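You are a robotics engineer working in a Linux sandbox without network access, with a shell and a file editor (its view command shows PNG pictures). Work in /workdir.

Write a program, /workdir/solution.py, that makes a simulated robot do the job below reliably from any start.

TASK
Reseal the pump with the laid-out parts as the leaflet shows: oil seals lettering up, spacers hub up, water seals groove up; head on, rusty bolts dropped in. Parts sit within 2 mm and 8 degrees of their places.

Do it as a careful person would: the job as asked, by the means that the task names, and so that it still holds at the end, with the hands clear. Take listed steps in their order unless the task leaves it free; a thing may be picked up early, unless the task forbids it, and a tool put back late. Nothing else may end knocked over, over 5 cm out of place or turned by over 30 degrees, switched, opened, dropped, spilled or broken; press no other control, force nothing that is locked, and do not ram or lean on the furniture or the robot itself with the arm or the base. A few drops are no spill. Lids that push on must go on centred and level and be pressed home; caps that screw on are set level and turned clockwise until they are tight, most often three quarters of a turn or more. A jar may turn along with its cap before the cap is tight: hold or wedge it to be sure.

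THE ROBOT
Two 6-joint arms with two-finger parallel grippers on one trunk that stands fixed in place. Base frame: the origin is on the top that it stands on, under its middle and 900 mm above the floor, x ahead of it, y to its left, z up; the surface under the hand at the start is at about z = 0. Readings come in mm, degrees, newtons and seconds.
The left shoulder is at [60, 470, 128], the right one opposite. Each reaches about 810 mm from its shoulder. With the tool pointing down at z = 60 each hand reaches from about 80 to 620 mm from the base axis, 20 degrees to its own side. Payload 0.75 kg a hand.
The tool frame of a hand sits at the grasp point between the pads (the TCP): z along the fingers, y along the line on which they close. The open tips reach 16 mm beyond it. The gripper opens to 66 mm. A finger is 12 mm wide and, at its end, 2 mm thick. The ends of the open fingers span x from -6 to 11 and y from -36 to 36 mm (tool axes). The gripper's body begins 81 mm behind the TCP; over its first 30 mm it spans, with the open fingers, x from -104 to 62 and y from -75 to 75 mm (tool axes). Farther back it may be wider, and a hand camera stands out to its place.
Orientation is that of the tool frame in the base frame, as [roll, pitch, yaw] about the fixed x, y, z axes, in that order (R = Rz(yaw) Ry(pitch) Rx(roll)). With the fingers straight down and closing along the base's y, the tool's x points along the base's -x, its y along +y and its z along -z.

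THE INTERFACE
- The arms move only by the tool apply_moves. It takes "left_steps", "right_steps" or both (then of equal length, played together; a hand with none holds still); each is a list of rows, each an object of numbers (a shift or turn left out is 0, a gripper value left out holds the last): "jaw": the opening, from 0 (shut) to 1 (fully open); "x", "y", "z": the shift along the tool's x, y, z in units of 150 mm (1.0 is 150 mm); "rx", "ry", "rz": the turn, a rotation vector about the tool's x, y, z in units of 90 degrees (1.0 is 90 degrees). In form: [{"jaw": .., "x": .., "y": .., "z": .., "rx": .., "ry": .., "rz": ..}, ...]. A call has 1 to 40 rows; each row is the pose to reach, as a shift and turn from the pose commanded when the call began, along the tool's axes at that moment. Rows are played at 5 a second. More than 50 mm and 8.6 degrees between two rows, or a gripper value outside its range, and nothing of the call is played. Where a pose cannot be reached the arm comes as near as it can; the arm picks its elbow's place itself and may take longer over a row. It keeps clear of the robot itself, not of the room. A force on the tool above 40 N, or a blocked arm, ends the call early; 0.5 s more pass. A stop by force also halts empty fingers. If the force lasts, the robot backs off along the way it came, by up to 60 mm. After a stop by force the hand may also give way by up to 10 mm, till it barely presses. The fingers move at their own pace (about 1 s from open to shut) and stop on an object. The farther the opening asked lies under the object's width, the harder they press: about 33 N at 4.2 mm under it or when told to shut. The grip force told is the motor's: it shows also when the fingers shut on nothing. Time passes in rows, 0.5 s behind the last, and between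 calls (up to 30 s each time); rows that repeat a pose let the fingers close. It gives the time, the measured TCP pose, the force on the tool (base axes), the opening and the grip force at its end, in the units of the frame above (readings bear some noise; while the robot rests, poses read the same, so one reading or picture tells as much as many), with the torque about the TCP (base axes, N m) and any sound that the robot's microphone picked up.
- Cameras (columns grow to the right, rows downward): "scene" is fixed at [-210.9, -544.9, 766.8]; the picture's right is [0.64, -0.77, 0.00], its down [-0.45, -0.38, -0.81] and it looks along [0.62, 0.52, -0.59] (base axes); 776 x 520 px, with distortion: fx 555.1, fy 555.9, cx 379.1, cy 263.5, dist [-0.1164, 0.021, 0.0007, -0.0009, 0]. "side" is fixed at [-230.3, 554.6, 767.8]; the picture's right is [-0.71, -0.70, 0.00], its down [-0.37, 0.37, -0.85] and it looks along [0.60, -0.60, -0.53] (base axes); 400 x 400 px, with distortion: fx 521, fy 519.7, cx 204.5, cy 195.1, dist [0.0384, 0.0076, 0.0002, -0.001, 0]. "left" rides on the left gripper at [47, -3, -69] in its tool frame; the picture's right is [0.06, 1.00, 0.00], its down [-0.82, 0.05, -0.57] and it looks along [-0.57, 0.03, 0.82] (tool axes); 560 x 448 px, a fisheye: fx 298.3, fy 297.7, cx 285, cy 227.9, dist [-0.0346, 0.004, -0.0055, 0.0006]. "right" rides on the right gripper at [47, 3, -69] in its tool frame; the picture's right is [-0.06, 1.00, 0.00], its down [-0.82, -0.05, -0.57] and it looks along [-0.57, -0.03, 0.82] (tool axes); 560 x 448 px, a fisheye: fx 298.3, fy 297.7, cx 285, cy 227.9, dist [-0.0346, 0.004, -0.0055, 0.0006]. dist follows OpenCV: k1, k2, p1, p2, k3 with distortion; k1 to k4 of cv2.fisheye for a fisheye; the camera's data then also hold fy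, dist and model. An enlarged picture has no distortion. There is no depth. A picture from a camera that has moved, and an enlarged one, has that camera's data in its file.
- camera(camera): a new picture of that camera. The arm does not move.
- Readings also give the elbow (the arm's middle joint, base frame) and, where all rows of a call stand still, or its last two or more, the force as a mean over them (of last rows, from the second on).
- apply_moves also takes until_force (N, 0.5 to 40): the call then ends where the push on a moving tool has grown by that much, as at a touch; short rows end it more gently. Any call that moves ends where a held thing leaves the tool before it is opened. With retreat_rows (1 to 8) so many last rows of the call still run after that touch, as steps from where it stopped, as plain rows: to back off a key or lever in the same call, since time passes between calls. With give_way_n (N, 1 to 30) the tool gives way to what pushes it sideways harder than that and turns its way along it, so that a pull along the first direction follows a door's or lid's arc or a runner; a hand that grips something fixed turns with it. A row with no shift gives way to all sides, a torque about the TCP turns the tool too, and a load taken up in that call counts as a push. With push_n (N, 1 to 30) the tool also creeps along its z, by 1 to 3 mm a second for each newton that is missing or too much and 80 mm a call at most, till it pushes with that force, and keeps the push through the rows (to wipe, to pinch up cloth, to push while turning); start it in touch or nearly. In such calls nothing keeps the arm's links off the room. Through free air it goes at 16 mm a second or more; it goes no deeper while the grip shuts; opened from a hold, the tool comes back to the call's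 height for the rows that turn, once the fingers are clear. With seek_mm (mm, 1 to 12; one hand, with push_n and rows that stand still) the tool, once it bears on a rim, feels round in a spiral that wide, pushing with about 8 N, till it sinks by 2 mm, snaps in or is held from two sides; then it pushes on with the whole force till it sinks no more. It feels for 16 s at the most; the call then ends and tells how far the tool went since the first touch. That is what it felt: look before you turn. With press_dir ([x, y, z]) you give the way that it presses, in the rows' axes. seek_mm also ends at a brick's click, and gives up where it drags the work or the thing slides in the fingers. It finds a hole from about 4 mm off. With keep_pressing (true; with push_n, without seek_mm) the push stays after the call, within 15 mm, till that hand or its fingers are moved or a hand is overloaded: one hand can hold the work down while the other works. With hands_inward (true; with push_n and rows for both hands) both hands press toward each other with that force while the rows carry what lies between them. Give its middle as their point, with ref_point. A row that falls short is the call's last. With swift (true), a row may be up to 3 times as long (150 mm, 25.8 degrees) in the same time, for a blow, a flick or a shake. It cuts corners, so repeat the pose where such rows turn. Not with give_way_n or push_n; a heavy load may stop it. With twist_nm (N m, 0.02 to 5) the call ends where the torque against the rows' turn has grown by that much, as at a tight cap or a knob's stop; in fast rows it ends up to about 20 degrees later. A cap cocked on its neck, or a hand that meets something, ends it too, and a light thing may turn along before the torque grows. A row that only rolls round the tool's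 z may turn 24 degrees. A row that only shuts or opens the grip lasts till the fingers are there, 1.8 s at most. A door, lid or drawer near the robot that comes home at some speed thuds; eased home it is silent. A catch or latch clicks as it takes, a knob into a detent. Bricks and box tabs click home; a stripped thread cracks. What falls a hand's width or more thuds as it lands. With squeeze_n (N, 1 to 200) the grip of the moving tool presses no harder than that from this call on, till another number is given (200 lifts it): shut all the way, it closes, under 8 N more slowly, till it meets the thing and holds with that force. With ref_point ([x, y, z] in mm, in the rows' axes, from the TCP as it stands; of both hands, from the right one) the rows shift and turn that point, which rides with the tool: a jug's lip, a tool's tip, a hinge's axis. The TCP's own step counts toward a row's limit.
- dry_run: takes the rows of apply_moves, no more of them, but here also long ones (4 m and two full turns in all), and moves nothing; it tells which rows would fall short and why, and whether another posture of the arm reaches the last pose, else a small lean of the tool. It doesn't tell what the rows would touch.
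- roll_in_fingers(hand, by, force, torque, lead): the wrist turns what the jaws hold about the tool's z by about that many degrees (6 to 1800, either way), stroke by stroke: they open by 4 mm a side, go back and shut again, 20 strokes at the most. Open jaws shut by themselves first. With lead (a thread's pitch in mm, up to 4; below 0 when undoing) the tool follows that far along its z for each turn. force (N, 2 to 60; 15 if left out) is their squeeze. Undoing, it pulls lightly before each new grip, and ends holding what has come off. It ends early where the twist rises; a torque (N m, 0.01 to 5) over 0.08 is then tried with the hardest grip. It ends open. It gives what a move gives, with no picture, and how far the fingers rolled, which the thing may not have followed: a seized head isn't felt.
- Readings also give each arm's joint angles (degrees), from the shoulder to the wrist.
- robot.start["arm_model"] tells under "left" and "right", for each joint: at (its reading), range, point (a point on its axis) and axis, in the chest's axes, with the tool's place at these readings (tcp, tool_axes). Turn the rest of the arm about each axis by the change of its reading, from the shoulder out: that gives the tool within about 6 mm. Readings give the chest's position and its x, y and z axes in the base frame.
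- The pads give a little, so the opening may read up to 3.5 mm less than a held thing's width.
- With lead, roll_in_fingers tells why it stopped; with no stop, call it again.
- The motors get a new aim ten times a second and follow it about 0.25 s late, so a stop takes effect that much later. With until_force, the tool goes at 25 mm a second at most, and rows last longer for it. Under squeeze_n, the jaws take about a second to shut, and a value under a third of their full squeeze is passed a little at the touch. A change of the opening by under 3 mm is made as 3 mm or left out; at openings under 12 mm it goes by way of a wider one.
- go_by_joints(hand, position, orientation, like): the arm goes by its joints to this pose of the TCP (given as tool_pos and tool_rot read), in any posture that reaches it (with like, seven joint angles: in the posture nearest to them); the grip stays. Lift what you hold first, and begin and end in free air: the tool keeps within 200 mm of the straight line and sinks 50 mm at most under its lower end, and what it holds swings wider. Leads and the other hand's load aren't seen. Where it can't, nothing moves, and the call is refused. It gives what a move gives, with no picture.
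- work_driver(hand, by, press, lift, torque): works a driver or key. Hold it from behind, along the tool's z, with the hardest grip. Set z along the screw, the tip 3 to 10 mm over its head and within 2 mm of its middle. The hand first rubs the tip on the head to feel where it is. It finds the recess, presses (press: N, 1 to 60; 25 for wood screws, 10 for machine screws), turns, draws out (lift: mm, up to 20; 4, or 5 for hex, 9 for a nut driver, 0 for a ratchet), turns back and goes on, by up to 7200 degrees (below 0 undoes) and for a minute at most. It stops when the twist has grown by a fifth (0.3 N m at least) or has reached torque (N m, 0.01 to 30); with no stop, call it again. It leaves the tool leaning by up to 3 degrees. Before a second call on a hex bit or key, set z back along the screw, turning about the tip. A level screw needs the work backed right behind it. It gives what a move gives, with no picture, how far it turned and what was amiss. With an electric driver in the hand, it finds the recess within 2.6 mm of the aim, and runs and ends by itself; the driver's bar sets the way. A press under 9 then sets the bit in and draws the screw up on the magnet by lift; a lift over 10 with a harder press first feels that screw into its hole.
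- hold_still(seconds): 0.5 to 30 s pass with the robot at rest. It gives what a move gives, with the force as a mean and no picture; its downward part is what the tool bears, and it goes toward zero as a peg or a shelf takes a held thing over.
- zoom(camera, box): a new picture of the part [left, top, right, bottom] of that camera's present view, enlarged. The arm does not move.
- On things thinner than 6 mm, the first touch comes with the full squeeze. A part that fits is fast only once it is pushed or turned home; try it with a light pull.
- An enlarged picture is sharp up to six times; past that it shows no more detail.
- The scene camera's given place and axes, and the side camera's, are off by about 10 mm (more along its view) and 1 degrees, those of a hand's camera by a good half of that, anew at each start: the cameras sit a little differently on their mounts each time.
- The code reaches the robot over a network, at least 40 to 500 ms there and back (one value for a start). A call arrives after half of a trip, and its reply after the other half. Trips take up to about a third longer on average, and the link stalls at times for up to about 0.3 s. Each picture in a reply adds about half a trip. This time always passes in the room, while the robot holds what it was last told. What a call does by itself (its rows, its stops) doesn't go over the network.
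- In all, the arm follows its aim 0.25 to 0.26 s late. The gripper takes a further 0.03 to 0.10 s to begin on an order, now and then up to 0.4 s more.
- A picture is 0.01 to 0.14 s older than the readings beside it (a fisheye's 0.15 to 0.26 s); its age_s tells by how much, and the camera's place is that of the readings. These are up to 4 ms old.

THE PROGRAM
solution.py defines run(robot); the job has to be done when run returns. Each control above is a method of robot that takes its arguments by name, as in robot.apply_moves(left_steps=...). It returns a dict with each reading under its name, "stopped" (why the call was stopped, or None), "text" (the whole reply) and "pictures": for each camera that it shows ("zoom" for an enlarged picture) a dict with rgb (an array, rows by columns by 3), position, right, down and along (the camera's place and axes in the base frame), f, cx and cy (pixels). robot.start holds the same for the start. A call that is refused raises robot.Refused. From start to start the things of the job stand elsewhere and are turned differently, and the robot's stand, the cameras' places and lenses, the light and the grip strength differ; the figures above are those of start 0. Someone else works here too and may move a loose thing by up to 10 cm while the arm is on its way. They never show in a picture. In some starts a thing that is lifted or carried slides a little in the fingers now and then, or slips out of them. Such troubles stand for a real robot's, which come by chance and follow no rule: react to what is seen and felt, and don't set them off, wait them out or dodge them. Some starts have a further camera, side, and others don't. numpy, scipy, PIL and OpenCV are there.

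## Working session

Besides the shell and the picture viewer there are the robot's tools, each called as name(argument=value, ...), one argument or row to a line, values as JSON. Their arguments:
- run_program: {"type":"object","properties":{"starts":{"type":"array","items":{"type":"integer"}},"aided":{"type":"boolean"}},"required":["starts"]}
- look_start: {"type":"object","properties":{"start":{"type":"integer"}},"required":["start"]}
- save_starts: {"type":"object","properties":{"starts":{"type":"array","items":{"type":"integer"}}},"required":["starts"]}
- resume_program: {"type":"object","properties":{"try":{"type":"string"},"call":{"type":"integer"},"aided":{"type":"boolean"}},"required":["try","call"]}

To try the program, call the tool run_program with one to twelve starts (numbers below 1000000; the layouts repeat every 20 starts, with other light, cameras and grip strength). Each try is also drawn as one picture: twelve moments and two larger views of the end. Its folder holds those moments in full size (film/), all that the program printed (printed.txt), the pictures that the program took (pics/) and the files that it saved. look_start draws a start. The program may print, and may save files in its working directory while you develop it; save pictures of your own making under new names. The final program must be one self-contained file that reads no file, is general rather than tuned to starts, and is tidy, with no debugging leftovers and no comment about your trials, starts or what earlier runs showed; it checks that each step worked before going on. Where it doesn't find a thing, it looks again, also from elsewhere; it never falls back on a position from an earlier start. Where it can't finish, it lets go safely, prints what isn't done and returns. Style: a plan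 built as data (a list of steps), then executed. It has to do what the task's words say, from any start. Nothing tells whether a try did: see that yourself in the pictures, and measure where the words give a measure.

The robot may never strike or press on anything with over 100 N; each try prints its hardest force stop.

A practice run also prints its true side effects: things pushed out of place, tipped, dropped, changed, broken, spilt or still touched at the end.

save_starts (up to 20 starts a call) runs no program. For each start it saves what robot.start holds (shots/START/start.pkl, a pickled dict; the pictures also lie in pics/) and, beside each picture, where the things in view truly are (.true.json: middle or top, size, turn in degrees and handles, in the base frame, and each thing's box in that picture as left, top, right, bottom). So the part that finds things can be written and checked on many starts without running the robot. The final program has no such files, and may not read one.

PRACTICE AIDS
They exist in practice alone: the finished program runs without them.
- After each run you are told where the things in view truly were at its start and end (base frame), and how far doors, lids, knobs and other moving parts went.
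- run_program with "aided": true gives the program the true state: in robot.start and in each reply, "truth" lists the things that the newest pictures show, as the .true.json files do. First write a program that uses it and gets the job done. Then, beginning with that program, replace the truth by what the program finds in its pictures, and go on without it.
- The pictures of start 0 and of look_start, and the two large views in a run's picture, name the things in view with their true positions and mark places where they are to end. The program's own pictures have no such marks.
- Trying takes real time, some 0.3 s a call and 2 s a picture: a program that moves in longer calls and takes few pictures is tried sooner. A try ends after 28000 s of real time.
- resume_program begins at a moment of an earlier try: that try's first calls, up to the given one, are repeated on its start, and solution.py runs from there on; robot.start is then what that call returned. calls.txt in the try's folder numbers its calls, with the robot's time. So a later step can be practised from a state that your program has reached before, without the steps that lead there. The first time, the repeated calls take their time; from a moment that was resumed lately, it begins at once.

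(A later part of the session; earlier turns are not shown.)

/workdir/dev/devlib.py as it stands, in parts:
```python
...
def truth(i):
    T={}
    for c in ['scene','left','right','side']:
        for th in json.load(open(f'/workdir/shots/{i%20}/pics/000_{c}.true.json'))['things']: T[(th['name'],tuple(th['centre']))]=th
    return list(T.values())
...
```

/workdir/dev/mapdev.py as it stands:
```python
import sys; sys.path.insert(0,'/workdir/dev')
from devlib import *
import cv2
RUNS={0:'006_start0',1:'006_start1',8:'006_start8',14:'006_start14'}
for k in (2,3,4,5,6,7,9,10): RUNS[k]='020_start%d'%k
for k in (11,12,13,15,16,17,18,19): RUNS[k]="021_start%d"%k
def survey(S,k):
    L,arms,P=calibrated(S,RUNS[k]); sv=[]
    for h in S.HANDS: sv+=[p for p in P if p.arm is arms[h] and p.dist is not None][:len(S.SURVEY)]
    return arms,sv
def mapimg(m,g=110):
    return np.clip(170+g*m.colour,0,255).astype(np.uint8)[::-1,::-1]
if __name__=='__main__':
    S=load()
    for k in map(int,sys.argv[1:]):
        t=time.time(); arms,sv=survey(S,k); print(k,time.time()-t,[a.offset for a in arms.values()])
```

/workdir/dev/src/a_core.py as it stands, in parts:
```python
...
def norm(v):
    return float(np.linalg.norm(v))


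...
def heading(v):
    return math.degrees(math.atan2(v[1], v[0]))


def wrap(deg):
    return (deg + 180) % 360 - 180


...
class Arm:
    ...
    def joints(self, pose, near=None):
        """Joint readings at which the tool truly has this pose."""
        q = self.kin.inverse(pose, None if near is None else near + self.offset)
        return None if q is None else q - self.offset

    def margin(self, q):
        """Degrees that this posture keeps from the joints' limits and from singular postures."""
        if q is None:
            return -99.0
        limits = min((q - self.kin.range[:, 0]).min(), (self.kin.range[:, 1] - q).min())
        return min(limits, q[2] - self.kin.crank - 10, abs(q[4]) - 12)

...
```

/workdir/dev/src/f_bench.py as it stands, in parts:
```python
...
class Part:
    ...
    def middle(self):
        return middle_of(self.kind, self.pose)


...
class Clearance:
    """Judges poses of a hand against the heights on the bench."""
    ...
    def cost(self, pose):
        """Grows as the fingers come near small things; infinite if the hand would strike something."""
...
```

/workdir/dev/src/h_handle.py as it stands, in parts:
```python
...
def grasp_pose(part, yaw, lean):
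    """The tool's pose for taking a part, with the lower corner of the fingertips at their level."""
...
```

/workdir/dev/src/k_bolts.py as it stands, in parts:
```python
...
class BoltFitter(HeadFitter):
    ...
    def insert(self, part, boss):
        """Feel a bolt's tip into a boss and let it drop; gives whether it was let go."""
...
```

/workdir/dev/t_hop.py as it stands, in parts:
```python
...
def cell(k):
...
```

```bash
cd /workdir; cat dev/src/h_handle.py dev/src/i_rings.py
```

```text
# ---------------------------------------------------------------- picking up and putting down

# For each shape: the width at which it is held, the fingertips' level on it, and the squeeze.
# A water seal is too soft for a squeeze: the fingers are set a little under its width.
GRIPS = {"oil seal": (20.0, 0.2, 12), "spacer": (18.5, 4.5, 15), "water seal": (21.0, 0.2, None),
         "bolt": (10.0, 0.0, 25)}
FITTING_LEANS = {"ring": range(-10, 6, 5), "bolt": (-45, -40, -35)}
CARRYING_LEANS = range(-45, 11, 5)
HELD, WELL_SEEN = 0.3, 0.5  # shares of a held part's outline


def grasp_pose(part, yaw, lean):
    """The tool's pose for taking a part, with the lower corner of the fingertips at their level."""
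    rot, sine = attitude(yaw, lean), math.sin(math.radians(lean))
    if part.kind == "bolt":
        return pose_at(part.pose.p, TIP + (-3 * sine, 0, -5.4 + 3.3 * abs(sine)), rot)
    shift = 4.8 * np.clip(-sine / 0.57, -1, 1)
    level = GRIPS[shape_of(part.kind)][1] + (6 - abs(shift)) * abs(sine)
    return pose_at(part.pose.p + level * UP, TIP + shift * EX, rot)


def load_points(part):
    """The lowest points of a held part, in the tool's frame."""
    return part.hold(np.outer((0, -BOLT_LENGTH), UP) if part.kind == "bolt" else 13 * spokes(4))


def suits_fitting(part):
    """Whether a part points the right way in the fingers."""
    x, y, z = -part.hold.rot[:, 2]
    if part.kind == "bolt":
        return x < 0 and 0.45 < z < 0.85 and abs(y) < 0.2
    return abs(x) < 0.3 and abs(y) < 0.1


class Handler(Workcell):
    """Takes rings and bolts from the bench and moves them on it."""

    def best_grasp(self, part, arms, leans):
        """Cost, arm, yaw and lean of the best way to take a part; None if there is none."""
        clearance = Clearance(self.bench, GRIPS[shape_of(part.kind)][0] + 9, part)
        yaws = range(-180, 180, 10)
        if part.kind == "bolt":
            yaws = [heading(-part.pose.rot[:, 2]) + back for back in (0, 180)[:1 + (leans is CARRYING_LEANS)]]
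        options = []
        for arm, yaw, lean in product(arms, yaws, leans):
            pose = grasp_pose(part, yaw, lean)
            cost = arm.strain(arm.joints(pose)) + 0.15 * abs(lean) * (part.kind != "bolt")
            options.append((cost, pose, arm, yaw, lean))
        best = cheapest(options, lambda option: clearance.cost(option[1]))
        return best and (best[0],) + best[2:]

    def relocate(self, part, picture):
        """Find a part on the bench anew in a close picture."""
        shape = shape_of(part.kind)
        fit = see_bolt(picture, part.pose, 6) if shape == "bolt" else see_ring(picture, shape, part.pose, 6)
        note("relocate", part.kind, fit.pose.p, fit.pose.p - part.pose.p, angle_between(fit.pose.rot[:, 2], UP), fit.share)
        if fit.share < 0.45:
            raise Lost("the %s is not where it lay" % part.kind)
        part.pose = fit.pose

    def hover(self, part, arm, yaw, lean):
        """Look at a part from just behind the pose in which it is taken."""
        goal = grasp_pose(part, yaw, lean)
        back = goal.rot @ unit(arm.mount.p - TIP)
        self.go(arm, goal.shifted(min(22 / back[2], 36) * back), GRIPS[shape_of(part.kind)][0] + 16)
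        self.relocate(part, arm.zoom(part.middle, 30 if part.kind == "bolt" else 21))

    def pick(self, part, arm, yaw, lean):
        """Take a part from the bench; gives how well it is seen in the fingers."""
        if part.kind == "bolt":
            yaw += wrap(2 * (heading(part.pose.rot[:, 2]) - yaw)) / 2
        goal = grasp_pose(part, yaw, lean)
        arm.follow([(arm.above(goal, 11), 12, True)], GRIPS[shape_of(part.kind)][0] + 9)
        arm.align(TIP, goal(TIP), 1.0)
        arm.lower(TIP, goal(TIP)[2], urges=1)
        note("down", arm.true_pose()(TIP) - goal(TIP), yaw, lean)
        return self.take(part, arm)

    def take(self, part, arm):
        """Close the fingers on a part that is between them and lift it; gives how well it is seen there."""
        width, _, squeeze = GRIPS[shape_of(part.kind)]
        if squeeze:
            arm.grip(0, squeeze)
        else:
            for under in (1.3, 1.8, 2.4):
                arm.grip(width - under)
                if arm.jaw < width - 0.5:
                    break
                arm.grip(width + 4)
        taken_at = arm.true_pose()
        part.hold = taken_at.inv() @ part.pose
        part.hold.p[1] = TIP[1]
        arm.move(taken_at.shifted(5 * UP), taken_at.shifted(20 * UP), pace=5)
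        share = self.measure_hold(part, arm, arm.zoom(arm.true_pose()(load_points(part)), 9))
        if share < HELD:
            arm.move(taken_at.shifted(6 * UP), pace=5)
            self.release(part, arm)
        return share

    def is_gripped(self, part, arm):
        return arm.jaw > GRIPS[shape_of(part.kind)][0] - 4.5

    def measure_hold(self, part, arm, picture, plunger=None):
        """Measure how a part sits in the fingers; gives how well it is seen."""
        shape = shape_of(part.kind)
        fit = see_held_bolt(picture, part.hold) if shape == "bolt" else see_held_ring(picture, shape, part.hold, plunger)
        hold, share = picture.tool.inv() @ fit.pose, fit.share * self.is_gripped(part, arm)
        note("hold", part.kind, hold.p, hold.p - part.hold.p, angle_between(hold.rot[:, 2], part.hold.rot[:, 2]), fit.share, "jaw", arm.jaw)
        if share >= HELD:
            part.hold = hold
        return share

    def release(self, part, arm, rise=20.0):
        arm.grip(max(arm.jaw, GRIPS[shape_of(part.kind)][0]) + 7)
        part.hold = None
        arm.rise(rise, 6)

    def free_spot(self, part, arm):
        """The pose on the bench to which an arm can bring the part it holds and where the left hand takes it well."""
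        room, clearance = self.bench.room(), Clearance(self.bench, GRIPS[shape_of(part.kind)][0] + 9)
        bolt, here, unhold = part.kind == "bolt", arm.true_pose().p, part.hold.inv()

        def ease(option):
            laid = option[1]
            way = heading(-laid.pose.rot[:, 2]) if bolt else heading(laid.pose.p - self.left.kin.shoulder)
            pose, again = laid.pose @ unhold, grasp_pose(laid, way, -40 * bolt)
            cost = 0.5 * (arm.strain(arm.joints(pose)) + self.left.strain(self.left.joints(again)))
            return cost if cost == math.inf else cost + clearance.cost(pose) + clearance.cost(again)

        options = []
        for x, y in product(range(130, 500, 12), range(-60, 440, 12)):
            spot = vec(x, y, self.level)
            for way in range(0, 360, 30) if self.bench.under(room, spot) > 20 else ():
                laid = Part(part.kind, resting(part.kind, spot, way))
                gap = self.bench.under(room, laid.pose(np.outer((0, -17, -34) if bolt else (0,), UP))).min()
                if gap > 20:
                    options.append((max(0, 38 - gap) + 0.03 * radial(spot - here), laid))
        best = cheapest(options, ease)
        if best is None:
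            raise Failed("there is no free spot for the %s" % part.kind)
        return best[1].pose

    def put_down(self, part, arm):
        laid = self.free_spot(part, arm)
        goal = laid @ part.hold.inv()
        self.go(arm, goal.shifted(12 * UP), load=load_points(part))
        arm.lower(TIP, goal(TIP)[2] - 1.5)
        part.pose = Pose(np.r_[arm.true_pose()(part.hold.p)[:2], laid.p[2]], laid.rot)
        note("put down", part.pose.p, (goal(TIP) - arm.true_pose()(TIP)))
        self.release(part, arm)

    def choose_grasp(self, part, moves):
        """The arm, yaw and lean for fitting a part, or else for moving it to a better spot."""
        direct = self.best_grasp(part, [self.left], FITTING_LEANS["bolt" if part.kind == "bolt" else "ring"])
        if direct and direct[0] < 15 + 10 * moves:
            return direct[1:]
        carry = self.best_grasp(part, self.arms, CARRYING_LEANS)
        if carry is None:
            raise Failed("no hand can take the %s" % part.kind)
        return (direct if direct and direct[0] < carry[0] + 15 else carry)[1:]

    def fetch(self, part):
        """Get a part into the left hand, held as it has to be for fitting."""
        for moves in range(6):
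            grasp, axis = self.choose_grasp(part, moves), part.pose.rot[:, 2]
            self.hover(part, *grasp)
            if axis @ part.pose.rot[:, 2] < 0:  # a bolt lies the other way round
                grasp = self.choose_grasp(part, moves)
                self.hover(part, *grasp)
            arm, share = grasp[0], self.pick(part, *grasp)
            if share > WELL_SEEN and arm is self.left and suits_fitting(part):
                return
            if share >= HELD:
                self.put_down(part, arm)
        raise Lost("the %s could not be gripped well" % part.kind)
# ---------------------------------------------------------------- fitting the rings

SEATS = {"oil seal": 0.0, "spacer": 4.6, "water seal": 12.7}  # above the pump's top
# The way of a ring onto a plunger's top: mm toward its low side, mm up, degrees of tilt.
HOOK = [(2.2, 3.5, 30), (2.2, -1.2, 30), (-1.8, -1.2, 30), (-1.8, -2, 15), (-1.3, -2.8, 0), (0, -8, 0)]


class RingFitter(Handler):
    """Puts rings on the plungers."""

    def seat(self, part, index):
        return np.r_[self.plungers[index, :2], self.pump.p[2] + SEATS[shape_of(part.kind)]]

    def along_pump(self, lean=0.0):
        """The attitude in which the fingers close across the row of plungers."""
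        return attitude(heading(-self.pump.rot[:, 1]), lean)

    def ring_over(self, part, index, beyond, up, tilt):
        """The tool's pose that holds a ring beyond and above a plunger's top, its far side tilted down."""
        ahead = -self.pump.rot[:, 1]
        rot = self.along_pump(math.degrees(math.asin(part.hold.rot[0, 2])))
        rot = turn(np.cross(UP, ahead) * tilt) @ swing(rot @ part.hold.rot[:, 2], UP) @ rot
        return pose_at(self.plungers[index] + beyond * ahead + up * UP, part.hold.p, rot)

    def take_aim(self, part, index, tilt, heights):
        """Measure the held ring and its plunger, whose top is at one of these heights, in one picture."""
        arm = self.left
        for _ in range(3):
            if part.hold is None:
                self.fetch(part)
            self.go(arm, self.ring_over(part, index, 16, 16, tilt), load=load_points(part))
            picture = arm.zoom([self.plungers[index], arm.true_pose()(part.hold.p)], 15)
            share = self.measure_hold(part, arm, picture)
            if share > WELL_SEEN and suits_fitting(part):
                top = np.r_[self.plungers[index, :2], self.pump.p[2]]
                fit = see_plunger(picture, top, self.seat(part, index)[2], heights)
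                note("plunger", index, self.pump.inv()(fit.pose.p), fit.share)
                if fit.share > 0.3:
                    self.plungers[index] = fit.pose.p
                return
            self.put_down(part, arm)
        raise Lost("the %s does not stay in the fingers" % part.kind)

    def hook_on(self, part, index):
        """Hook the bore of a tilted ring over its plunger and level it; gives whether it then slides down."""
        arm, top, at = self.left, self.plungers[index], partial(self.ring_over, part, index)
        beyond, _, tilt = HOOK[0]
        arm.move(at(beyond, 13, tilt), at(beyond, 9, tilt), pace=6)
        arm.align(part.hold.p, at(*HOOK[1])(part.hold.p), 0.8, 4)
        arm.move(*[at(*step) for step in HOOK], pace=1.5, rest=2)
        felt = arm.true_pose()(part.hold.p) - top
        share = self.measure_hold(part, arm, arm.zoom(top, 19), top)
        ring = arm.true_pose() @ part.hold
        note("hooked", felt, ring.p - top, angle_between(ring.rot[:, 2], UP), arm.reading["left_ft_force"])
        return (share >= HELD and max(felt[2], ring.p[2] - top[2]) < -4.2 and radial(ring.p - top) < 3
                and angle_between(ring.rot[:, 2], UP) < 15)

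    def look_at_seat(self, part, index):
        """Find a ring on its plunger; gives its offset from its seat and its tilt."""
        arm, top, seat = self.left, self.plungers[index], self.seat(part, index)
        middle = (seat + top) / 2
        for yaw in (0, 40, -30):
            arm.move(pose_at(middle, TIP + 38 * unit(TIP - arm.mount.p), rot_z(yaw) @ self.along_pump(-5)), jaw=40, pace=12)
            fit = see_threaded_ring(arm.zoom(middle, 22), shape_of(part.kind), top, seat[2])
            offset, tilt = fit.pose.p - seat, angle_between(fit.pose.rot[:, 2], UP)
            note("RESULT", part.kind, index, offset, "tilt", tilt, int(heading(fit.pose.rot[:, 2])), fit.share)
            if fit.share > 0.45:
                part.pose = fit.pose
                return offset, tilt
        raise Lost("the %s is not on its plunger" % part.kind)

    def take_off(self, part):
        """Take a ring that sits askew, the fingers closing along the line about which it is tilted."""
        arm, axis, yaw = self.left, part.pose.rot[:, 2], heading(-self.pump.rot[:, 1])
        width, level, _ = GRIPS[shape_of(part.kind)]
        if angle_between(axis, UP) > 8:
            yaw = min(heading(axis), heading(-axis), key=lambda way: abs(wrap(way - yaw - 40)))
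        rot = swing(UP, unit(axis + UP) if angle_between(axis, UP) > 15 else axis) @ attitude(yaw)
        goal = pose_at(part.pose.p + level * axis, TIP, rot)
        arm.move(goal.shifted(28 * UP), goal.shifted(10 * UP), jaw=width + 7, pace=10)
        arm.align(TIP, goal(TIP), 0.6)
        arm.lower(TIP, goal(TIP)[2], urges=1)
        return self.take(part, arm) >= HELD

    def thread_ring(self, part, index):
        """Bring an oil seal or a spacer down its plunger; the fingers open only at the seat."""
        arm, on_plunger = self.left, False
        for _ in range(8):
            if not on_plunger:
                self.take_aim(part, index, 11, np.arange(13.5, 22.6, 0.75))
                if not self.hook_on(part, index):
                    arm.rise(22)
                    continue
                down = self.seat(part, index)[2] + 0.3 - arm.true_pose()(part.hold.p)[2]
                arm.rise(down, 3, rest=2)
                note("seat", arm.true_pose()(part.hold.p) - self.seat(part, index), arm.reading["left_ft_force"])
                self.release(part, arm, self.plungers[index, 2] + 6 - arm.true_pose()(TIP)[2])
            offset, tilt = self.look_at_seat(part, index)
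            if offset[2] < 1.3 and radial(offset) < 2:
                return
            on_plunger = not self.take_off(part)
        raise Failed("the %s does not go onto its plunger" % part.kind)

    def push_in_plunger(self, index):
        """A soft seal wedges on a plunger that stands far out, but drops over one that is pushed in."""
        arm, top, stop = self.left, self.plungers[index], self.pump.p[2] + PLUNGER_STOP
        self.go(arm, pose_at(np.r_[top[:2], self.pump.p[2] + 28], TIP, self.along_pump()), 0)
        for push in (7, 10, 14):
            arm.lower(TIP, stop - push, 2, rest=3)
            note("pushed in", index, arm.true_pose()(TIP) - np.r_[top[:2], stop], arm.reading["left_ft_force"])
            if arm.true_pose()(TIP)[2] < stop + 1.2:
                break
        top[2] = stop
        arm.rise(14)

    def lay_on(self, part, index):
        """Set a level ring down on its seat."""
        arm, seat = self.left, self.seat(part, index)
        goal = self.ring_over(part, index, 0, seat[2] - self.plungers[index, 2], 0)
        arm.follow([(arm.above(goal, 16), 6, True), (arm.above(goal, 7), 3, False)])
        arm.align(part.hold.p, seat, 0.45, 8)
        arm.lower(part.hold.p, seat[2] - 1.2, 1.5, rest=2)
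        note("laid", arm.true_pose()(part.hold.p) - seat, arm.jaw)
        self.release(part, arm, 12)

    def rub_in(self, part, index):
        """Press lightly on a ring that rests on its plunger's edge, and draw it about till it sinks."""
        arm, seat = self.left, self.seat(part, index)
        offset = (part.pose.p - seat) * [1, 1, 0]

        def tips_at(shift, z):
            return pose_at(seat + shift + z * UP, TIP, self.along_pump())

        arm.move(tips_at(offset, 20), tips_at(offset, 12), jaw=15, pace=8)
        arm.align(TIP, seat + offset + 6 * UP, 0.6, 4)
        arm.lower(TIP, seat[2] + 3.2, 1.5)
        note("rub", arm.true_pose()(TIP) - seat, arm.jaw)
        ways = np.r_[[-unit(offset)], spokes(8) @ rot_z(heading(-offset)).T, [0 * UP]]
        arm.move(*[tips_at(2.3 * way, 3.2) for way in ways], pace=1.2)
        note("rubbed", arm.true_pose()(TIP) - seat)
        arm.zoom(seat, 19)
        arm.rise(12)

    def lay_ring(self, part, index):
        """Put a water seal on its spacer, round the end of the plunger."""
        self.push_in_plunger(index)
        on_plunger = False
        for attempt in range(6):
            if not on_plunger:
                self.take_aim(part, index, 0, [PLUNGER_STOP])
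                self.lay_on(part, index)
            for rubs in range(3):
                offset, tilt = self.look_at_seat(part, index)
                slack = 1 + 0.15 * attempt
                if offset[2] < slack and radial(offset) < slack and tilt < 3 * slack:
                    return
                if rubs == 2 or radial(offset) > 3.5:
                    break
                self.rub_in(part, index)
            on_plunger = not self.take_off(part)
        raise Failed("the %s does not go onto its plunger" % part.kind)
```

```bash
cd /workdir; cat dev/src/j_head.py dev/src/k_bolts.py dev/src/z_plan.py; cat dev/t_plan.py dev/t_hop.py; cat dev/exp9.py
```

```text
# ---------------------------------------------------------------- fitting the head

HEAD_WEIGHT = 11.0
HEAD_HEIGHT = 58.0
TOWER_GRIP = 39.0 * UP  # where the fingers take the middle tower
TOWER_WIDTH = 26.0
SHOULDER_TORQUE = 11.6  # N m with which the shoulder still lifts
PLATE = np.array([(x, y, 0) for x in np.linspace(-29, 29, 5) for y in np.linspace(-66, 66, 10)])


def tower_grasp(side, lean, askew=0.0, roll=0.0):
    """The tool's pose in the head's frame; the fingers close across the head's width."""
    return pose_at(TOWER_GRIP, TIP - 5 * UP, rot_z(side) @ turn((roll, 0, 0)) @ attitude(askew, lean))


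def closes_on_tower(grasp):
    """Whether the fingers stay clear of the outer towers when they hold the middle one."""
    points = grasp(finger_points(TOWER_WIDTH + 0.4))
    outer = radial(np.abs(points) - (0, 30, 0))
    return not ((outer < np.where(points[:, 2] < 47, 13, 11)) & (points[:, 2] < HEAD_HEIGHT + 2)).any()


def shoulder_torque(arm, pose):
    """What the arm's own weight and the head's ask of the shoulder."""
    elbow, wrist, tool = arm.kin.frames(arm.kin.inverse(pose))
    weights = 20.6 * (elbow - arm.kin.shoulder) + 12.5 * (wrist - elbow) + 4.35 * (tool.p - wrist)
    out = rot_z(heading(wrist - arm.kin.shoulder))[:, 0]
    return (weights + 10.3 * (tool(TIP) - arm.kin.shoulder)) @ out / 1000


def swung(arm, pose, rise, waist, twist):
    """A tool's pose after the elbow has raised the wrist, the waist has turned and the hand has swung round the wrist."""
    elbow, wrist, _ = arm.kin.frames(arm.kin.inverse(pose))
    z = wrist[2] - elbow[2] + rise
    wrist = elbow + unit((wrist - elbow) * [1, 1, 0]) * math.sqrt(arm.kin.fore ** 2 - z ** 2) + z * UP
    wrist = arm.kin.shoulder + rot_z(waist) @ (wrist - arm.kin.shoulder)
    return pose_at(wrist, -arm.kin.hand * UP, rot_z(waist + twist) @ pose.rot)


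class HeadFitter(RingFitter):
    """Brings the head within the shoulder's strength and sets it on the pump."""

    def find_head(self, part, arms=None):
        """Look at the head from above; gives whether its fifth boss was made out."""
        best = None
        for slant in (8, 30):
            arm = self.view(part.pose((HEAD_HEIGHT + 4) * UP), 150, arms, slant=slant)
            fit, lead = see_head(arm.zoom(part.pose(HOLES + BOSS_HEIGHT * UP), 26), part.pose, 16)
            note("head", fit.pose.p, fit.pose.p - part.pose.p, heading(fit.pose.rot[:, 0]), fit.share, lead, [fit.share_of(k) for k in range(7)])
            if best is None or fit.share > best[0].share:
                best = fit, lead
            if fit.share > 0.6 and lead > 12:
                break
        if best[0].share < 0.42:
            raise Lost("the head is not where it stood")
        part.pose = best[0].pose
        return best[1] > 12

    def carrying_grasp(self, part):
        """A grasp in which the left arm can lift the head and set it on the pump; None if there is none."""
        arm, clearance, options = self.left, Clearance(self.bench, 42, part), []
        for side, lean in product((-90, 90), range(-20, 16, 5)):
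            grasp = tower_grasp(side, lean)
            poses = [part.pose @ grasp, self.pump @ grasp]
            poses += [poses[0].shifted((self.pump.p[2] + 50 - part.pose.p[2]) * UP), poses[1].shifted(40 * UP)]
            cost = sum(arm.strain(arm.joints(pose)) for pose in poses) / 2 + 0.3 * abs(lean + 5)
            if cost < math.inf and max(shoulder_torque(arm, pose) for pose in poses) < SHOULDER_TORQUE:
                options.append((cost, grasp))
        on_bench = part.pose.p[2] < PUMP_HEIGHT / 2
        best = cheapest(options, lambda option: on_bench and clearance.cost(part.pose @ option[1]))

    def hops(self, part):
        """Arms, grasps, and turns of waist and hand that bring the head to a free spot nearer by, with their costs."""
        room, clearance, home = self.bench.room(part), Clearance(self.bench, 42, part), self.left.kin.shoulder
        turns = np.array(list(product(range(-60, 61, 4), range(-160, 161, 10))))
        by_waist, by_both = (np.array([rot_z(waist + k * twist).T for waist, twist in turns]) for k in (0, 1))
        options = []
        for side, lean, askew, roll in product((-90, 90), range(-54, -11, 7), (-7, 0, 7), (-8, 0, 8)):
            grasp = tower_grasp(side, lean, askew, roll)
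            pose = part.pose @ grasp
            if not closes_on_tower(grasp) or clearance.cost(pose) > 0:
                continue
            for arm in self.arms:
                q = arm.joints(pose)
                if arm.margin(q) < 3 or q[ELBOW] < 36:
                    continue
                wrist = pose(-arm.kin.hand * UP)
                plate = (((wrist - arm.kin.shoulder) @ by_waist)[:, None] + (part.pose(PLATE) - wrist) @ by_both
                         + arm.kin.shoulder)
                reach, gap = radial(plate.mean(1) - home), self.bench.under(room, plate).min(1)
                cost = (np.maximum(0, reach - 400) * 0.3 + np.maximum(0, 16 - gap) * 2 + np.abs(turns) @ (0.1, 0.04)
                        + 1.5 * max(0, 66 - q[ELBOW]) + 0.2 * abs(lean) + 0.5 * abs(askew) + 0.9 * abs(roll))
                nearer = reach < radial(part.pose.p - home) - 30
                options += [(cost[k], arm, grasp, *turns[k]) for k in np.flatnonzero(nearer & (gap > 7))]
        return sorted(options, key=lambda option: option[0])

    def plan_hop(self, part):
        """The arm, the grasp, the rise and the turns of the best hop whose way is clear."""
        clearance = Clearance(self.bench, 42, part)
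        for _, arm, grasp, waist, twist in self.hops(part):
            start, load = part.pose @ grasp, grasp.inv()(PLATE)
            end = swung(arm, start, 0, waist, twist)
            if arm.margin(arm.joints(end)) < 6 or clearance.cost(end) > 0:
                continue
            for rise in (26, 38, 52):
                path = [swung(arm, start, rise, waist * t, twist * t) for t in np.linspace(0, 1, 24)]
                joints = np.array([q for q in map(arm.joints, path) if arm.margin(q) > 3])
                if len(joints) < len(path) or np.abs(np.diff(joints, axis=0)).max() > 25:
                    break
                if clearance.passes(path, load):
                    return arm, grasp, rise, waist, twist
        raise Failed("there is no way to bring the head nearer")

    def take_head(self, part, arm, grasp):
        goal = part.pose @ grasp
        self.go(arm, arm.true_pose(arm.above(goal, 32)), 44)
        arm.follow([(arm.above(goal, 8), 6, False)])
        arm.align(TIP, goal(TIP), 1.0, 4)
        arm.lower(TIP, goal(TIP)[2], urges=1)
        arm.relax()
        arm.grip(0)
        part.hold = arm.true_pose().inv() @ part.pose
        note("took head", arm.hand, arm.jaw, (goal.inv() @ arm.true_pose()).p)
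        self.check_head_held(part, arm)
        arm.load = HEAD_WEIGHT

    def check_head_held(self, part, arm):
        if not -6 < arm.jaw - TOWER_WIDTH < 4:
            self.let_go_of_head(part, arm)
            raise Lost("the head is not in the fingers")

    def let_go_of_head(self, part, arm):
        arm.load = 0.0
        arm.relax()
        pose = arm.true_pose() @ part.hold
        part.pose, part.hold = Pose(pose.p, rot_z(heading(pose.rot[:, 0]))), None
        arm.grip(44)
        arm.rise(36)

    def hop(self, part):
        """Far out the shoulder cannot lift the head, but it can hold still while the other joints move it."""
        arm, grasp, rise, waist, twist = self.plan_hop(part)
        note("hop", arm.hand, rise, waist, twist, arm.joints(part.pose @ grasp))
        self.take_head(part, arm, grasp)
        start, level = arm.true_pose(), part.pose.p[2]

        def height():
            return (arm.true_pose() @ part.hold).p[2] - level

        for _ in range(8):
            if height() < rise - 5:
                arm.move(swung(arm, arm.true_pose(), rise - height() + 1, 0, 0), pace=5, rest=2)
                note("lifted", height(), arm.q, arm.reading[arm.hand + "_ft_force"], arm.jaw)
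                continue
            arm.relax()
            here = arm.true_pose()
            wrists = [pose(-arm.kin.hand * UP) - arm.kin.shoulder for pose in (start, here)]
            waist_left = waist - wrap(heading(wrists[1]) - heading(wrists[0]))
            twist_left = wrap(waist + twist - waist_left - turn_of(here.rot @ start.rot.T)[2])
            count = 3 + int(max(abs(waist_left + twist_left) / 3.5, abs(twist_left) / 3.5, abs(waist_left)))
            eased = (1 - np.cos(np.linspace(0, math.pi, count)[1:])) / 2
            stopped = arm.move(*[swung(arm, here, 0, waist_left * t, twist_left * t) for t in eased], rest=2)
            note("swung", (arm.true_pose() @ part.hold).p, arm.q, arm.reading[arm.hand + "_ft_force"], arm.jaw)
            if not stopped:
                break
        for _ in range(4):
            arm.rise(-height() - 5, 4, rest=2)
            note("set down", height(), arm.q, arm.reading[arm.hand + "_ft_force"])
            if height() < 3:
                break
        self.let_go_of_head(part, arm)
        part.pose.p[2] = level

    def sight_head(self, part):
        """Hold the head beside the pump and measure both in one picture; gives the pump's pose."""
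        arm = self.left
        arm.rise(28, 5)
        note("lifted", (arm.true_pose() @ part.hold).p - part.pose.p, arm.q, arm.reading["left_ft_force"], arm.jaw)
        self.go(arm, self.pump.shifted(self.pump.rot @ (-74, 0, 38)) @ part.hold.inv(), load=part.hold(PLATE), pace=18)
        self.check_head_held(part, arm)
        picture = arm.zoom(np.r_[self.pump(HOLES), (arm.true_pose() @ part.hold)(HOLES + BOSS_HEIGHT * UP)], 12)
        fit = see_held_head(picture, part.hold)
        hold = picture.tool.inv() @ fit.pose
        note("head in hand", (part.hold.inv() @ hold).p, turn_of((part.hold.inv() @ hold).rot), fit.share, [fit.share_of(k) for k in range(7)])
        if fit.share > 0.4:
            part.hold = hold
        fit = Fit([picture], partial(pump_outline, plungers=()), self.pump, (1, 1, 1, 0.1, 0.1, 0.3),
                  reaches=(8, 6, 4, 3), least=0.03)
        note("pump beside head", fit.pose.p - self.pump.p, turn_of(self.pump.rot.T @ fit.pose.rot), fit.share, [fit.share_of(k) for k in range(5)])
        return fit.pose if fit.share > 0.4 else self.pump

    def set_head_on(self, part):
        """Lower the head over the rings; where it rests on them, work it about under part of its weight."""
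        arm, pump = self.left, self.sight_head(part)

        def head_at(offset, yaw=0.0):
            return pump @ Pose(offset, rot_z(yaw)) @ part.hold.inv()

        def height():
            off = pump.inv() @ arm.true_pose() @ part.hold
            note("over pump", off.p, turn_of(off.rot), arm.reading["left_ft_force"])
            return off.p[2]

        arm.move(head_at(vec(0, 0, 34)), pace=8)
        arm.follow([(arm.above(head_at(3 * UP), 20), 3, True)], rest=2)
        for z in (11, -9):
            arm.align(part.hold.p, pump(max(z, 5) * UP), 0.6)
            height()
            arm.lower(part.hold.p, pump.p[2] + z, 2, rest=2)
        for radius in (2, 3, 4, 5):
            z = height()
            arm.look()
            if z < 2.2:
                break
            round_about = [head_at(radius * way + (z - 5) * UP, 1.2 * (-1) ** k) for k, way in enumerate(spokes(8))]
            arm.move(*round_about, head_at((z - 5) * UP), head_at(-9 * UP), pace=1.5, rest=2)
        self.let_go_of_head(part, arm)

    def fit_head(self, part, _):
        for _ in range(8):
            known = self.find_head(part, [self.left] if part.pose.p[2] > PUMP_HEIGHT / 2 else None)
            off = self.pump.inv() @ part.pose
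            note("RESULT head", off.p, turn_of(off.rot))
            if radial(off.p) < 2.2 and abs(off.p[2]) < 2.5 and abs(heading(off.rot[:, 0])) < 4:
                return
            grasp = self.carrying_grasp(part) if known or radial(off.p) < 20 else None
            if grasp:
                self.take_head(part, self.left, grasp)
                self.set_head_on(part)
            else:
                self.hop(part)
        raise Failed("the head does not sit on the pump")
# ---------------------------------------------------------------- dropping the bolts in

class BoltFitter(HeadFitter):
    """Drops bolts into the head's bosses."""

    def upright_way(self, part, boss):
        """The turn about its axis at which the left hand best holds a bolt upright over a boss."""
        arm, clearance, options = self.left, Clearance(self.bench, 18), []
        for way in range(0, 360, 10):
            poses = [Pose(boss + (BOLT_LENGTH + z) * UP, rot_z(way)) @ part.hold.inv() for z in (10, -12)]
            options.append((sum(arm.strain(arm.joints(pose)) for pose in poses) / 2, poses[1], way))
        best = cheapest(options, lambda option: clearance.cost(option[1]))
        if best is None:
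            raise Failed("the hand cannot hold a bolt over its hole")
        return best[2]

    def insert(self, part, boss):
        """Feel a bolt's tip into a boss and let it drop; gives whether it was let go."""
        arm, way = self.left, self.upright_way(part, boss)

        def tip_at(point):
            return Pose(point + BOLT_LENGTH * UP, rot_z(way)) @ part.hold.inv()

        aside = unit(-tip_at(boss).rot[:, 2] * [1, 1, 0])
        self.go(arm, tip_at(boss - 16 * aside + 42 * UP), load=load_points(part))
        picture = arm.zoom(np.r_[[boss], arm.true_pose()(load_points(part))], 9)
        if self.measure_hold(part, arm, picture) < HELD or not suits_fitting(part):
            self.put_down(part, arm)
            return False
        fit = see_boss(picture, Pose(boss, LEVEL))
        note("boss", fit.pose.p - boss, fit.share, "aside", heading(aside), arm.q)
        if fit.share > 0.4:
            boss = fit.pose.p
        tip = part.hold(-BOLT_LENGTH * UP)
        arm.move(tip_at(boss + 40 * UP), tip_at(boss + 12 * UP), tip_at(boss + 5 * UP), pace=6)
        for offset in np.r_[[0 * UP, 0 * UP], 0.9 * spokes(5)]:
            arm.align(tip, boss + offset, 0.4)
            arm.lower(tip, boss[2] - 6, 1.5, rest=2)
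            note("tip", offset, arm.true_pose()(tip) - boss)
            arm.zoom(np.r_[[boss], arm.true_pose()(load_points(part))], 9)
            if arm.true_pose()(tip)[2] < boss[2] - 3.5:
                break
            arm.lower(tip, boss[2] + 5)
        else:
            arm.rise(30)
            return False
        arm.move(tip_at(boss + offset - 12 * UP), pace=2.5)
        note("deep", arm.true_pose()(tip) - boss)
        arm.grip(18)
        part.hold = None
        arm.move(arm.true_pose().shifted(20 * UP + 10 * aside), pace=6)
        return True

    def drop_bolt(self, part, index):
        head = next(part for part in self.parts if part.kind == "head")
        boss = head.pose(HOLES[index] + BOSS_HEIGHT * UP)
        for _ in range(5):
            if part.hold is None:
                self.fetch(part)
            if self.insert(part, boss):
                fit = see_standing_bolt(self.left.zoom(boss + 10 * UP, 22), boss)
                note("RESULT bolt", fit.pose.p - boss, fit.share)
                part.pose = fit.pose
                return
        raise Failed("the bolt does not go into its hole")
# ---------------------------------------------------------------- the plan

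class Mechanic(BoltFitter):
    """Carries out the steps of the plan."""

    def empty_hands(self):
        for part in self.parts:
            if part.hold is not None and part.kind != "head":
                self.put_down(part, self.active)

    def choose(self, kind):
        parts = [part for part in self.parts if part.kind == kind and not part.fitted]
        if not parts:
            raise Lost("no %s was found" % kind)
        return min(parts, key=lambda part: radial(part.middle - self.left.kin.shoulder))

    def perform(self, action, kind, place):
        """Do one step; where something is not found, look round again and start the step anew."""
        trouble = None
        for _ in range(4):
            try:
                if trouble or self.pump is None:
                    self.empty_hands()
                    self.take_stock()
                part = self.choose(kind)
                action(self, part, place)
                part.fitted = True
                return
            except Lost as lost:
                note("LOST", lost)
                trouble = lost
        raise trouble

    def stand_clear(self):
        self.empty_hands()
        for arm in self.arms:
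            park(arm)


PLAN = ([(Mechanic.thread_ring, "oil seal", plunger) for plunger in range(3)]
        + [(Mechanic.thread_ring, kind, plunger) for plunger, kind in enumerate(SPACERS)]
        + [(Mechanic.lay_ring, "water seal", plunger) for plunger in range(3)]
        + [(Mechanic.fit_head, "head", 0)]
        + [(Mechanic.drop_bolt, "bolt", hole) for hole in range(5)])


def run(robot):
    mechanic, steps = Mechanic(robot), list(PLAN)
    try:
        while steps:
            mechanic.perform(*steps[0])
            steps.pop(0)
    except (Failed, robot.Refused) as trouble:
        print("Stopped: %s." % trouble)
        print("Not done: %s." % ", ".join("%s (place %d)" % (kind, place + 1) for _, kind, place in steps))
    mechanic.stand_clear()
import sys; sys.path.insert(0,'/workdir/dev')
from t_hop import *
def name(w):
    for p in w.parts:
        if p.kind=='seal': p.kind='oil seal'
        if p.kind=='spacer': p.kind='clean spacer'
if __name__=='__main__':
  for k in (map(int,sys.argv[2:]) if sys.argv[2:] else range(20)):
    w=cell(k); name(w); t=time.time(); txt=''; T=truth(k)
    real=lambda p: any(S.norm(np.array(t['centre'][:2])-p.middle[:2])<8 for t in T if 'seal' in t['name'] or 'spacer' in t['name'])
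    if sys.argv[1]=='rings':
        for p in w.parts:
            if p.kind!='head' and (p.kind=='bolt' or real(p)):
                w.parts[0].hold=1 if p.kind=='bolt' else None
                c=w.best_grasp(p,w.arms,CARRYING_LEANS)
                if c is None or c[0]>12: txt+=' | %s %s %s'%(p.kind,p.middle[:2],c and '%.0f %s %d %d'%(c[0],c[1].hand,*c[2:]))
    else:
        for p in w.parts:
            if p.kind not in('head','bolt') and real(p): p.hold=1
        head=w.parts[0]
        for i in range(4):
            g=[]
            for back in (0,180):
                hp=Part('head',Pose(head.pose.p,rot_z(back)@head.pose.rot)); head.hold=1; g.append(w.carrying_grasp(hp)); head.hold=None
            if all(g): txt+=' carry'; break
            try: arm,grasp,rise,waist,twist=w.plan_hop(head)
            except Failed as e: txt+=' FAIL'; break
            q=arm.joints(head.pose@grasp); st=head.pose@grasp
            head.pose=swung(arm,st,0,waist,twist)@grasp.inv()
            txt+=' | %s q3 %.0f tilt %.0f rise %d waist %d twist %d -> (%d,%d) r %d'%(arm.hand[0],q[2],angle_between(grasp.rot[:,2],-UP),rise,waist,twist,*head.pose.p[:2],radial(head.pose.p-w.left.kin.shoulder))
    print(k,txt,'%.1fs'%(time.time()-t),flush=True)
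import sys; sys.path.insert(0,'/workdir/dev')
from mapdev import *
S=load(); S.note=lambda *a:None; S.OPT={}
from sol import *
def cell(k):
    f=f'/tmp/cell{k}.pkl'
    if not os.path.exists(f):
        arms,sv=survey(S,k); m=S.Map(sv)
        for a in arms.values(): a.robot=None
        pickle.dump((arms,m),open(f,'wb'))
    arms,m=pickle.load(open(f,'rb'))
    w=S.Mechanic.__new__(S.Mechanic); w.left,w.right=w.arms=[arms['left'],arms['right']]; w.parts=[]; w.level=0.; w.active=None
    mid,yaw,_=m.pump(); w.pump=Pose(mid+81*UP,rot_z(yaw)); w.parts=w.candidates(m,w.pump); w.bench=Bench(m,w.pump,w.parts); w.chart=m
    return w
if __name__=='__main__':
  ims=[]
  for k in (map(int,sys.argv[1:]) if sys.argv[1:] else range(20)):
    w=cell(k); m=w.chart; t=time.time()
    for p in w.parts:
        if p.kind in('seal','spacer') and not S.OPT.get('rings'): p.hold=1
    head=w.parts[0]; im=np.ascontiguousarray(mapimg(m)); txt=''
    def px(p): return (int(m.dark.shape[1]-1-(p[1]-m.low[1])),int(m.dark.shape[0]-1-(p[0]-m.low[0])))
    for i in range(4):
        g=[]
        for back in (0,180):
            hp=Part('head',Pose(head.pose.p,rot_z(back)@head.pose.rot)); head.hold=1; g.append(w.carrying_grasp(hp)); head.hold=None
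        if all(g): txt+=' carry %.1f'%max(shoulder_torque(w.left,(head.pose@g[0]).shifted(130*UP)),shoulder_torque(w.left,w.pump@g[0])); break
        try: grasp,rise,waist,twist=w.plan_hop(head)
        except Failed as e: txt+=' FAIL'; break
        q=w.left.joints(head.pose@grasp); st=head.pose@grasp
        for tt in np.linspace(0,1,20): cv2.circle(im,px((swung(w.left,st,rise,waist*tt,twist*tt)@grasp.inv()).p),2,(255,0,0),-1)
        head.pose=swung(w.left,st,0,waist,twist)@grasp.inv()
        cv2.polylines(im,[np.int32([px(p) for p in head.pose([(-29,-66,0),(29,-66,0),(29,66,0),(-29,66,0)])])],True,(255,0,0),2)
        txt+=' | q2 %.0f q3 %.0f tilt %.0f rise %d waist %d twist %d -> (%d,%d) r %d'%(q[1],q[2],angle_between(grasp.rot[:,2],-UP),rise,waist,twist,*head.pose.p[:2],radial(head.pose.p-w.left.kin.shoulder))
    print(k,txt,'%.1fs'%(time.time()-t),flush=True); cv2.putText(im,str(k),(10,40),0,1.4,(255,0,0),3); ims.append(im[:,80:720])
  show(ims,'/tmp/m.png',5,0.5)
import sys; sys.path.insert(0,'/workdir/dev')
from devlib import *
S=load(); S.OPT=OPT={}
from sol import *
note=lambda *a: S.note(*a)
def hinge(shape,depth,drag=2.0):
    T=float(np.clip(5.6*depth-4,6,30)); s=T/30
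    return [(2.5,3.5,T),(2.2,0.9*s,T),(-drag,0.7*s-(1-s)*1.2,T),(-drag,-0.5-(1-s),T/2),(-0.75*drag,-1.8-(1-s)*0.7,0)]
def nearest(w,kind): return min([p for p in w.parts if p.kind==kind and not p.fitted],key=lambda p:S.radial(p.middle-w.left.kin.shoulder))
def retrying(w,f,kind,*a):
    for _ in range(3):
        try: return f(nearest(w,kind),*a)
        except (S.Lost,ValueError) as e:
            note('RESULT lost',e); w.active.load=0; w.active.grip(40,squeeze_n=200)
            for p in w.parts: p.hold=None
            w.active.move(w.active.true_pose().shifted(20*UP)); w.take_stock()
def place(w,part,index,var):
    arm,shape,ahead=w.left,'water seal',-w.pump.rot[:,1]
    low=ahead if var=='fb' else -w.pump.rot[:,0]
    def ring_at(toward,up,tilt):
        rot=attitude(heading(ahead),math.degrees(math.asin(part.hold.rot[0,2])))
        rot=turn(np.cross(UP,low)*tilt)@swing(rot@part.hold.rot[:,2],UP)@rot
        return pose_at(w.plungers[index]+toward*low+up*UP,part.hold.p,rot)
    w.go(arm,ring_at(0,16,11 if var!='lay' else 0).shifted(16*ahead),load=load_points(part))
    pic=arm.zoom([w.plungers[index],arm.true_pose()(part.hold.p)],15); w.check_hold(part,arm,pic)
    f=see_plunger(pic,w.pump,index,12.7)
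    if f.share>0.3: w.plungers[index]=f.pose.p
    depth=w.plungers[index,2]-w.pump.p[2]-12.7
    T=float(np.clip(5.6*depth-4,5,18)); s=T/18
    if var=='fb': steps,after=hinge(shape,depth,1.5),[]
    if var=='side': steps,after=[(2,3,T),(1.8,0.3*s-0.6*(1-s),T),(-1.5,-0.9,T),(-1.5,-1.8,0)],[(-4.5,-1.8,0),(-4.5,-0.5,0)]
    if var=='early': steps,after=[(2,3,T),(1.8,0.3*s-0.6*(1-s),T),(-1.0,-0.9,T)],[(-4,-0.9,T),(-4.5,-1.2,0),(-4.5,-1.2,-4)]
    if var=='lay': steps,after=[(0.8,3,0),(0.8,-1.2,0)],[(-4.5,-1.2,0),(-4.5,0,0)]
    path=[ring_at(*st) for st in steps]
    arm.move(ring_at(steps[0][0],13,steps[0][2]),ring_at(steps[0][0],8,steps[0][2]),pace=6)
    arm.align(part.hold.p,path[0](part.hold.p),0.5,8); arm.move(*path,pace=1.5)
    end=arm.true_pose()(part.hold.p)-w.plungers[index]; jaw=arm.jaw
    arm.zoom(w.plungers[index],17)
    arm.grip(arm.jaw+4.5,squeeze_n=200)
    if after:
        arm.zoom(w.plungers[index],17); arm.move(*[ring_at(*st) for st in after],pace=1.2); 
        note('pushed',arm.true_pose()(part.hold.p)-w.plungers[index],arm.jaw); arm.zoom(w.plungers[index],17)
        arm.move(ring_at(0,after[-1][1],0),pace=2,jaw=arm.jaw+4)
    part.hold=None; arm.move(arm.true_pose().shifted(10*UP),pace=5)
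    return 'depth %.1f jaw %.1f end %s'%(depth,jaw,end)
def nudge(w,part,index,rise):
    arm,top=w.left,w.plungers[index]; ax=part.pose.rot[:,2]
    low=unit((ax*10+(part.pose.p-top))*[1,1,0]); h=heading(-w.pump.rot[:,1])
    yaw=min(heading(low)+90,heading(low)-90,key=lambda y:abs(wrap(y-h-30))); rot=attitude(yaw)
    at=lambda t,z: pose_at(top+t*low+z*UP,TIP+0.6*EY,rot)
    arm.move(at(1.5,24),at(1.5,8),jaw=26,pace=10); arm.align(TIP,at(1.5,-4)(TIP),0.7,4); arm.lower(TIP,top[2]-4)
    arm.zoom(top,17)
    arm.move(at(-4.5,-4),at(-4.5,-4+rise),pace=1.2); arm.zoom(top,17); arm.move(at(0,-4+rise),at(0,10),pace=4)
def state(w,part,index):
    d=part.pose.p-np.r_[w.plungers[index,:2],w.pump.p[2]+12.7]; ax=part.pose.rot[:,2]
    return '%s tilt %.0f to %.0f'%(np.round(d,1),angle_between(ax,UP),heading(ax))
def run(robot):
    r=begin(S,robot); w=S.Mechanic(r)
    try: w.take_stock()
    finally: savecal(w.arms,'cal.pkl')
    OPT['path']=hinge
    for i in range(3): retrying(w,w.fit_ring,'oil seal',i)
    for i in range(3): retrying(w,w.fit_ring,SPACERS[i],i)
    checkpoint(w,r,1); part=None; lost=0
    for n in range(16):
        var=('fb','side','early','lay')[(n+which())%4]; index=(1,2,0)[n%3]; OPT['ask']=20.5 if var=='fb' else 20.0
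        try:
            if part is None or part.hold is None:
                if part is None: part=nearest(w,'water seal')
                for k in range(3):
                    try: w.fetch(part); break
                    except S.Lost as e: note('TRIAL pickfail',OPT['ask'],w.active.jaw,e); part.hold=None; OPT['ask']-=0.3
                else: raise S.Lost('pick')
            info=place(w,part,index,var); ok=w.is_seated(part,index); note('TRIAL',var,index,'OK  ' if ok else 'HANG',state(w,part,index),info)
            for k in range(3):
                if ok or angle_between(part.pose.rot[:,2],UP)>40: break
                rise=(1.5,0,-1.5)[(n//4+k)%3]; nudge(w,part,index,rise); ok=w.is_seated(part,index); note('TRIAL   nudge',rise,'OK  ' if ok else 'HANG',state(w,part,index))
            OPT['ask']=19.6
            for k in range(3):
                try: w.take_off(part); break
                except S.Lost: part.hold=None; note('TRIAL   takeoff failed'); w.is_seated(part,index); OPT['ask']-=1
            else: raise S.Lost('take off')
            w.put_down(part,w.left)
        except S.Lost as e:
            note('TRIAL lost',e); w.active.grip(40,squeeze_n=200); w.parts.remove(part); part=None; lost+=1; w.active.move(w.active.true_pose().shifted(20*UP))
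            if lost==3: return
```

```bash
cd /workdir/dev; cat > /tmp/tb.py <<'E'
import sys; sys.path.insert(0,'/workdir/dev')
from t_hop import *
for k,xy in ((6,(336,-146)),(11,(471,-78)),(14,(507,33))):
    w=cell(k); w.parts[0].hold=1
    p=min([p for p in w.parts if p.kind=='bolt'],key=lambda p:norm(p.middle[:2]-xy))
    cl=Clearance(w.bench,19,p); print(k,p.middle,heading(p.pose.rot[:,2]))
    for arm in w.arms:
      for back in (0,180):
        yaw=heading(-p.pose.rot[:,2])+back
        s=''
        for lean in range(-45,46,10):
            pose=grasp_pose(p,yaw,lean); q=arm.joints(pose)
            s+=' | %d: %s c%.0f'%(lean,'none' if q is None else 'm%.0f e%.0f'%(arm.margin(q),q[2]),cl.cost(pose))
        print('  ',arm.hand,int(wrap(yaw)),s)
E
python /tmp/tb.py; cat /tmp/hm.py
```

```text
6 [ 336.  -146.     4.1] 96.00000000000001
   left -84  | -45: m15 e72 cinf | -35: m21 e61 cinf | -25: m14 e44 cinf | -15: none cinf | -5: none cinf | 5: none cinf | 15: none cinf | 25: none cinf | 35: none cinf | 45: none cinf
   left 96  | -45: none cinf | -35: none cinf | -25: none cinf | -15: none cinf | -5: none cinf | 5: none cinf | 15: none cinf | 25: m15 e47 cinf | 35: m22 e63 cinf | 45: m15 e74 cinf
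   right -84  | -45: m19 e60 cinf | -35: m26 e69 cinf | -25: m28 e78 cinf | -15: m31 e86 cinf | -5: m36 e93 cinf | 5: m39 e100 cinf | 15: m30 e107 cinf | 25: m24 e112 cinf | 35: m23 e117 cinf | 45: m27 e121 cinf
   right 96  | -45: m27 e120 cinf | -35: m23 e116 cinf | -25: m25 e111 cinf | -15: m31 e106 cinf | -5: m39 e99 cinf | 5: m42 e92 cinf | 15: m37 e84 cinf | 25: m31 e76 cinf | 35: m24 e67 cinf | 45: m17 e58 cinf
11 [471.  -78.    4.1] 6.000000000000001
   left -174  | -45: none c2 | -35: none c2 | -25: none c4 | -15: none c4 | -5: none c5 | 5: none cinf | 15: none cinf | 25: none cinf | 35: none cinf | 45: none cinf
   left 5  | -45: none cinf | -35: none cinf | -25: none cinf | -15: none cinf | -5: none cinf | 5: none c5 | 15: none c4 | 25: none c4 | 35: none cinf | 45: none cinf
   right -174  | -45: none c2 | -35: none c2 | -25: none c4 | -15: none c4 | -5: m5 e26 c5 | 5: m18 e49 cinf | 15: m25 e63 cinf | 25: m29 e74 cinf | 35: m29 e82 cinf | 45: m26 e89 cinf
   right 5  | -45: m26 e88 cinf | -35: m30 e81 cinf | -25: m29 e72 cinf | -15: m24 e61 cinf | -5: m17 e47 cinf | 5: m-3 e19 c5 | 15: none c4 | 25: none c4 | 35: none cinf | 45: none cinf
14 [507.   33.    4.1] 24.000000000000004
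   left -156  | -45: none cinf | -35: none cinf | -25: none cinf | -15: none c0 | -5: none c0 | 5: none c0 | 15: none c0 | 25: m-5 e16 c0 | 35: m6 e31 cinf | 45: m7 e38 cinf
   left 23  | -45: m6 e36 cinf | -35: m5 e29 c0 | -25: none c0 | -15: none c0 | -5: none c0 | 5: none c0 | 15: none c0 | 25: none cinf | 35: none cinf | 45: none cinf
   right -156  | -45: none cinf | -35: none cinf | -25: none cinf | -15: none c0 | -5: none c0 | 5: none c0 | 15: none c0 | 25: none c0 | 35: m12 e44 cinf | 45: m17 e59 cinf
   right 23  | -45: m17 e57 cinf | -35: m11 e42 c0 | -25: none c0 | -15: none c0 | -5: none c0 | 5: none c0 | 15: none c0 | 25: none cinf | 35: none cinf | 45: none cinf
import sys; sys.path.insert(0,'/workdir/dev')
from t_plan import *
ims=[]
for k in map(int,sys.argv[1:]):
    w=cell(k); name(w); m=w.chart; im=np.ascontiguousarray(mapimg(m)); h=w.bench.heights()[::-1,::-1]
    ov=im.copy()
    for lo,col in ((1,(0,255,0)),(20,(255,0,0)),(90,(0,0,255))):
        cs,_=cv2.findContours(np.uint8(h>lo),cv2.RETR_LIST,cv2.CHAIN_APPROX_NONE); cv2.drawContours(ov,cs,-1,col,1)
    cv2.putText(ov,str(k),(90,40),0,1.4,(255,0,0),3); ims.append(ov[:,80:800])
show(ims,'/tmp/m.png',3,0.85)
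```

```bash
cd /workdir/dev; python /tmp/hm.py 6 11 14; python - <<'E'
import sys; sys.path.insert(0,'/workdir/dev')
from devlib import *
for k in (6,11,14):
    print(k,[(t['name'],t['centre'],t['size']) for t in truth(k) if not any(s in t['name'] for s in ('seal','spacer','bolt'))])
E
```

```text
Traceback (most recent call last):
  File "<stdin>", line 4, in <module>
KeyError: 'size'
```

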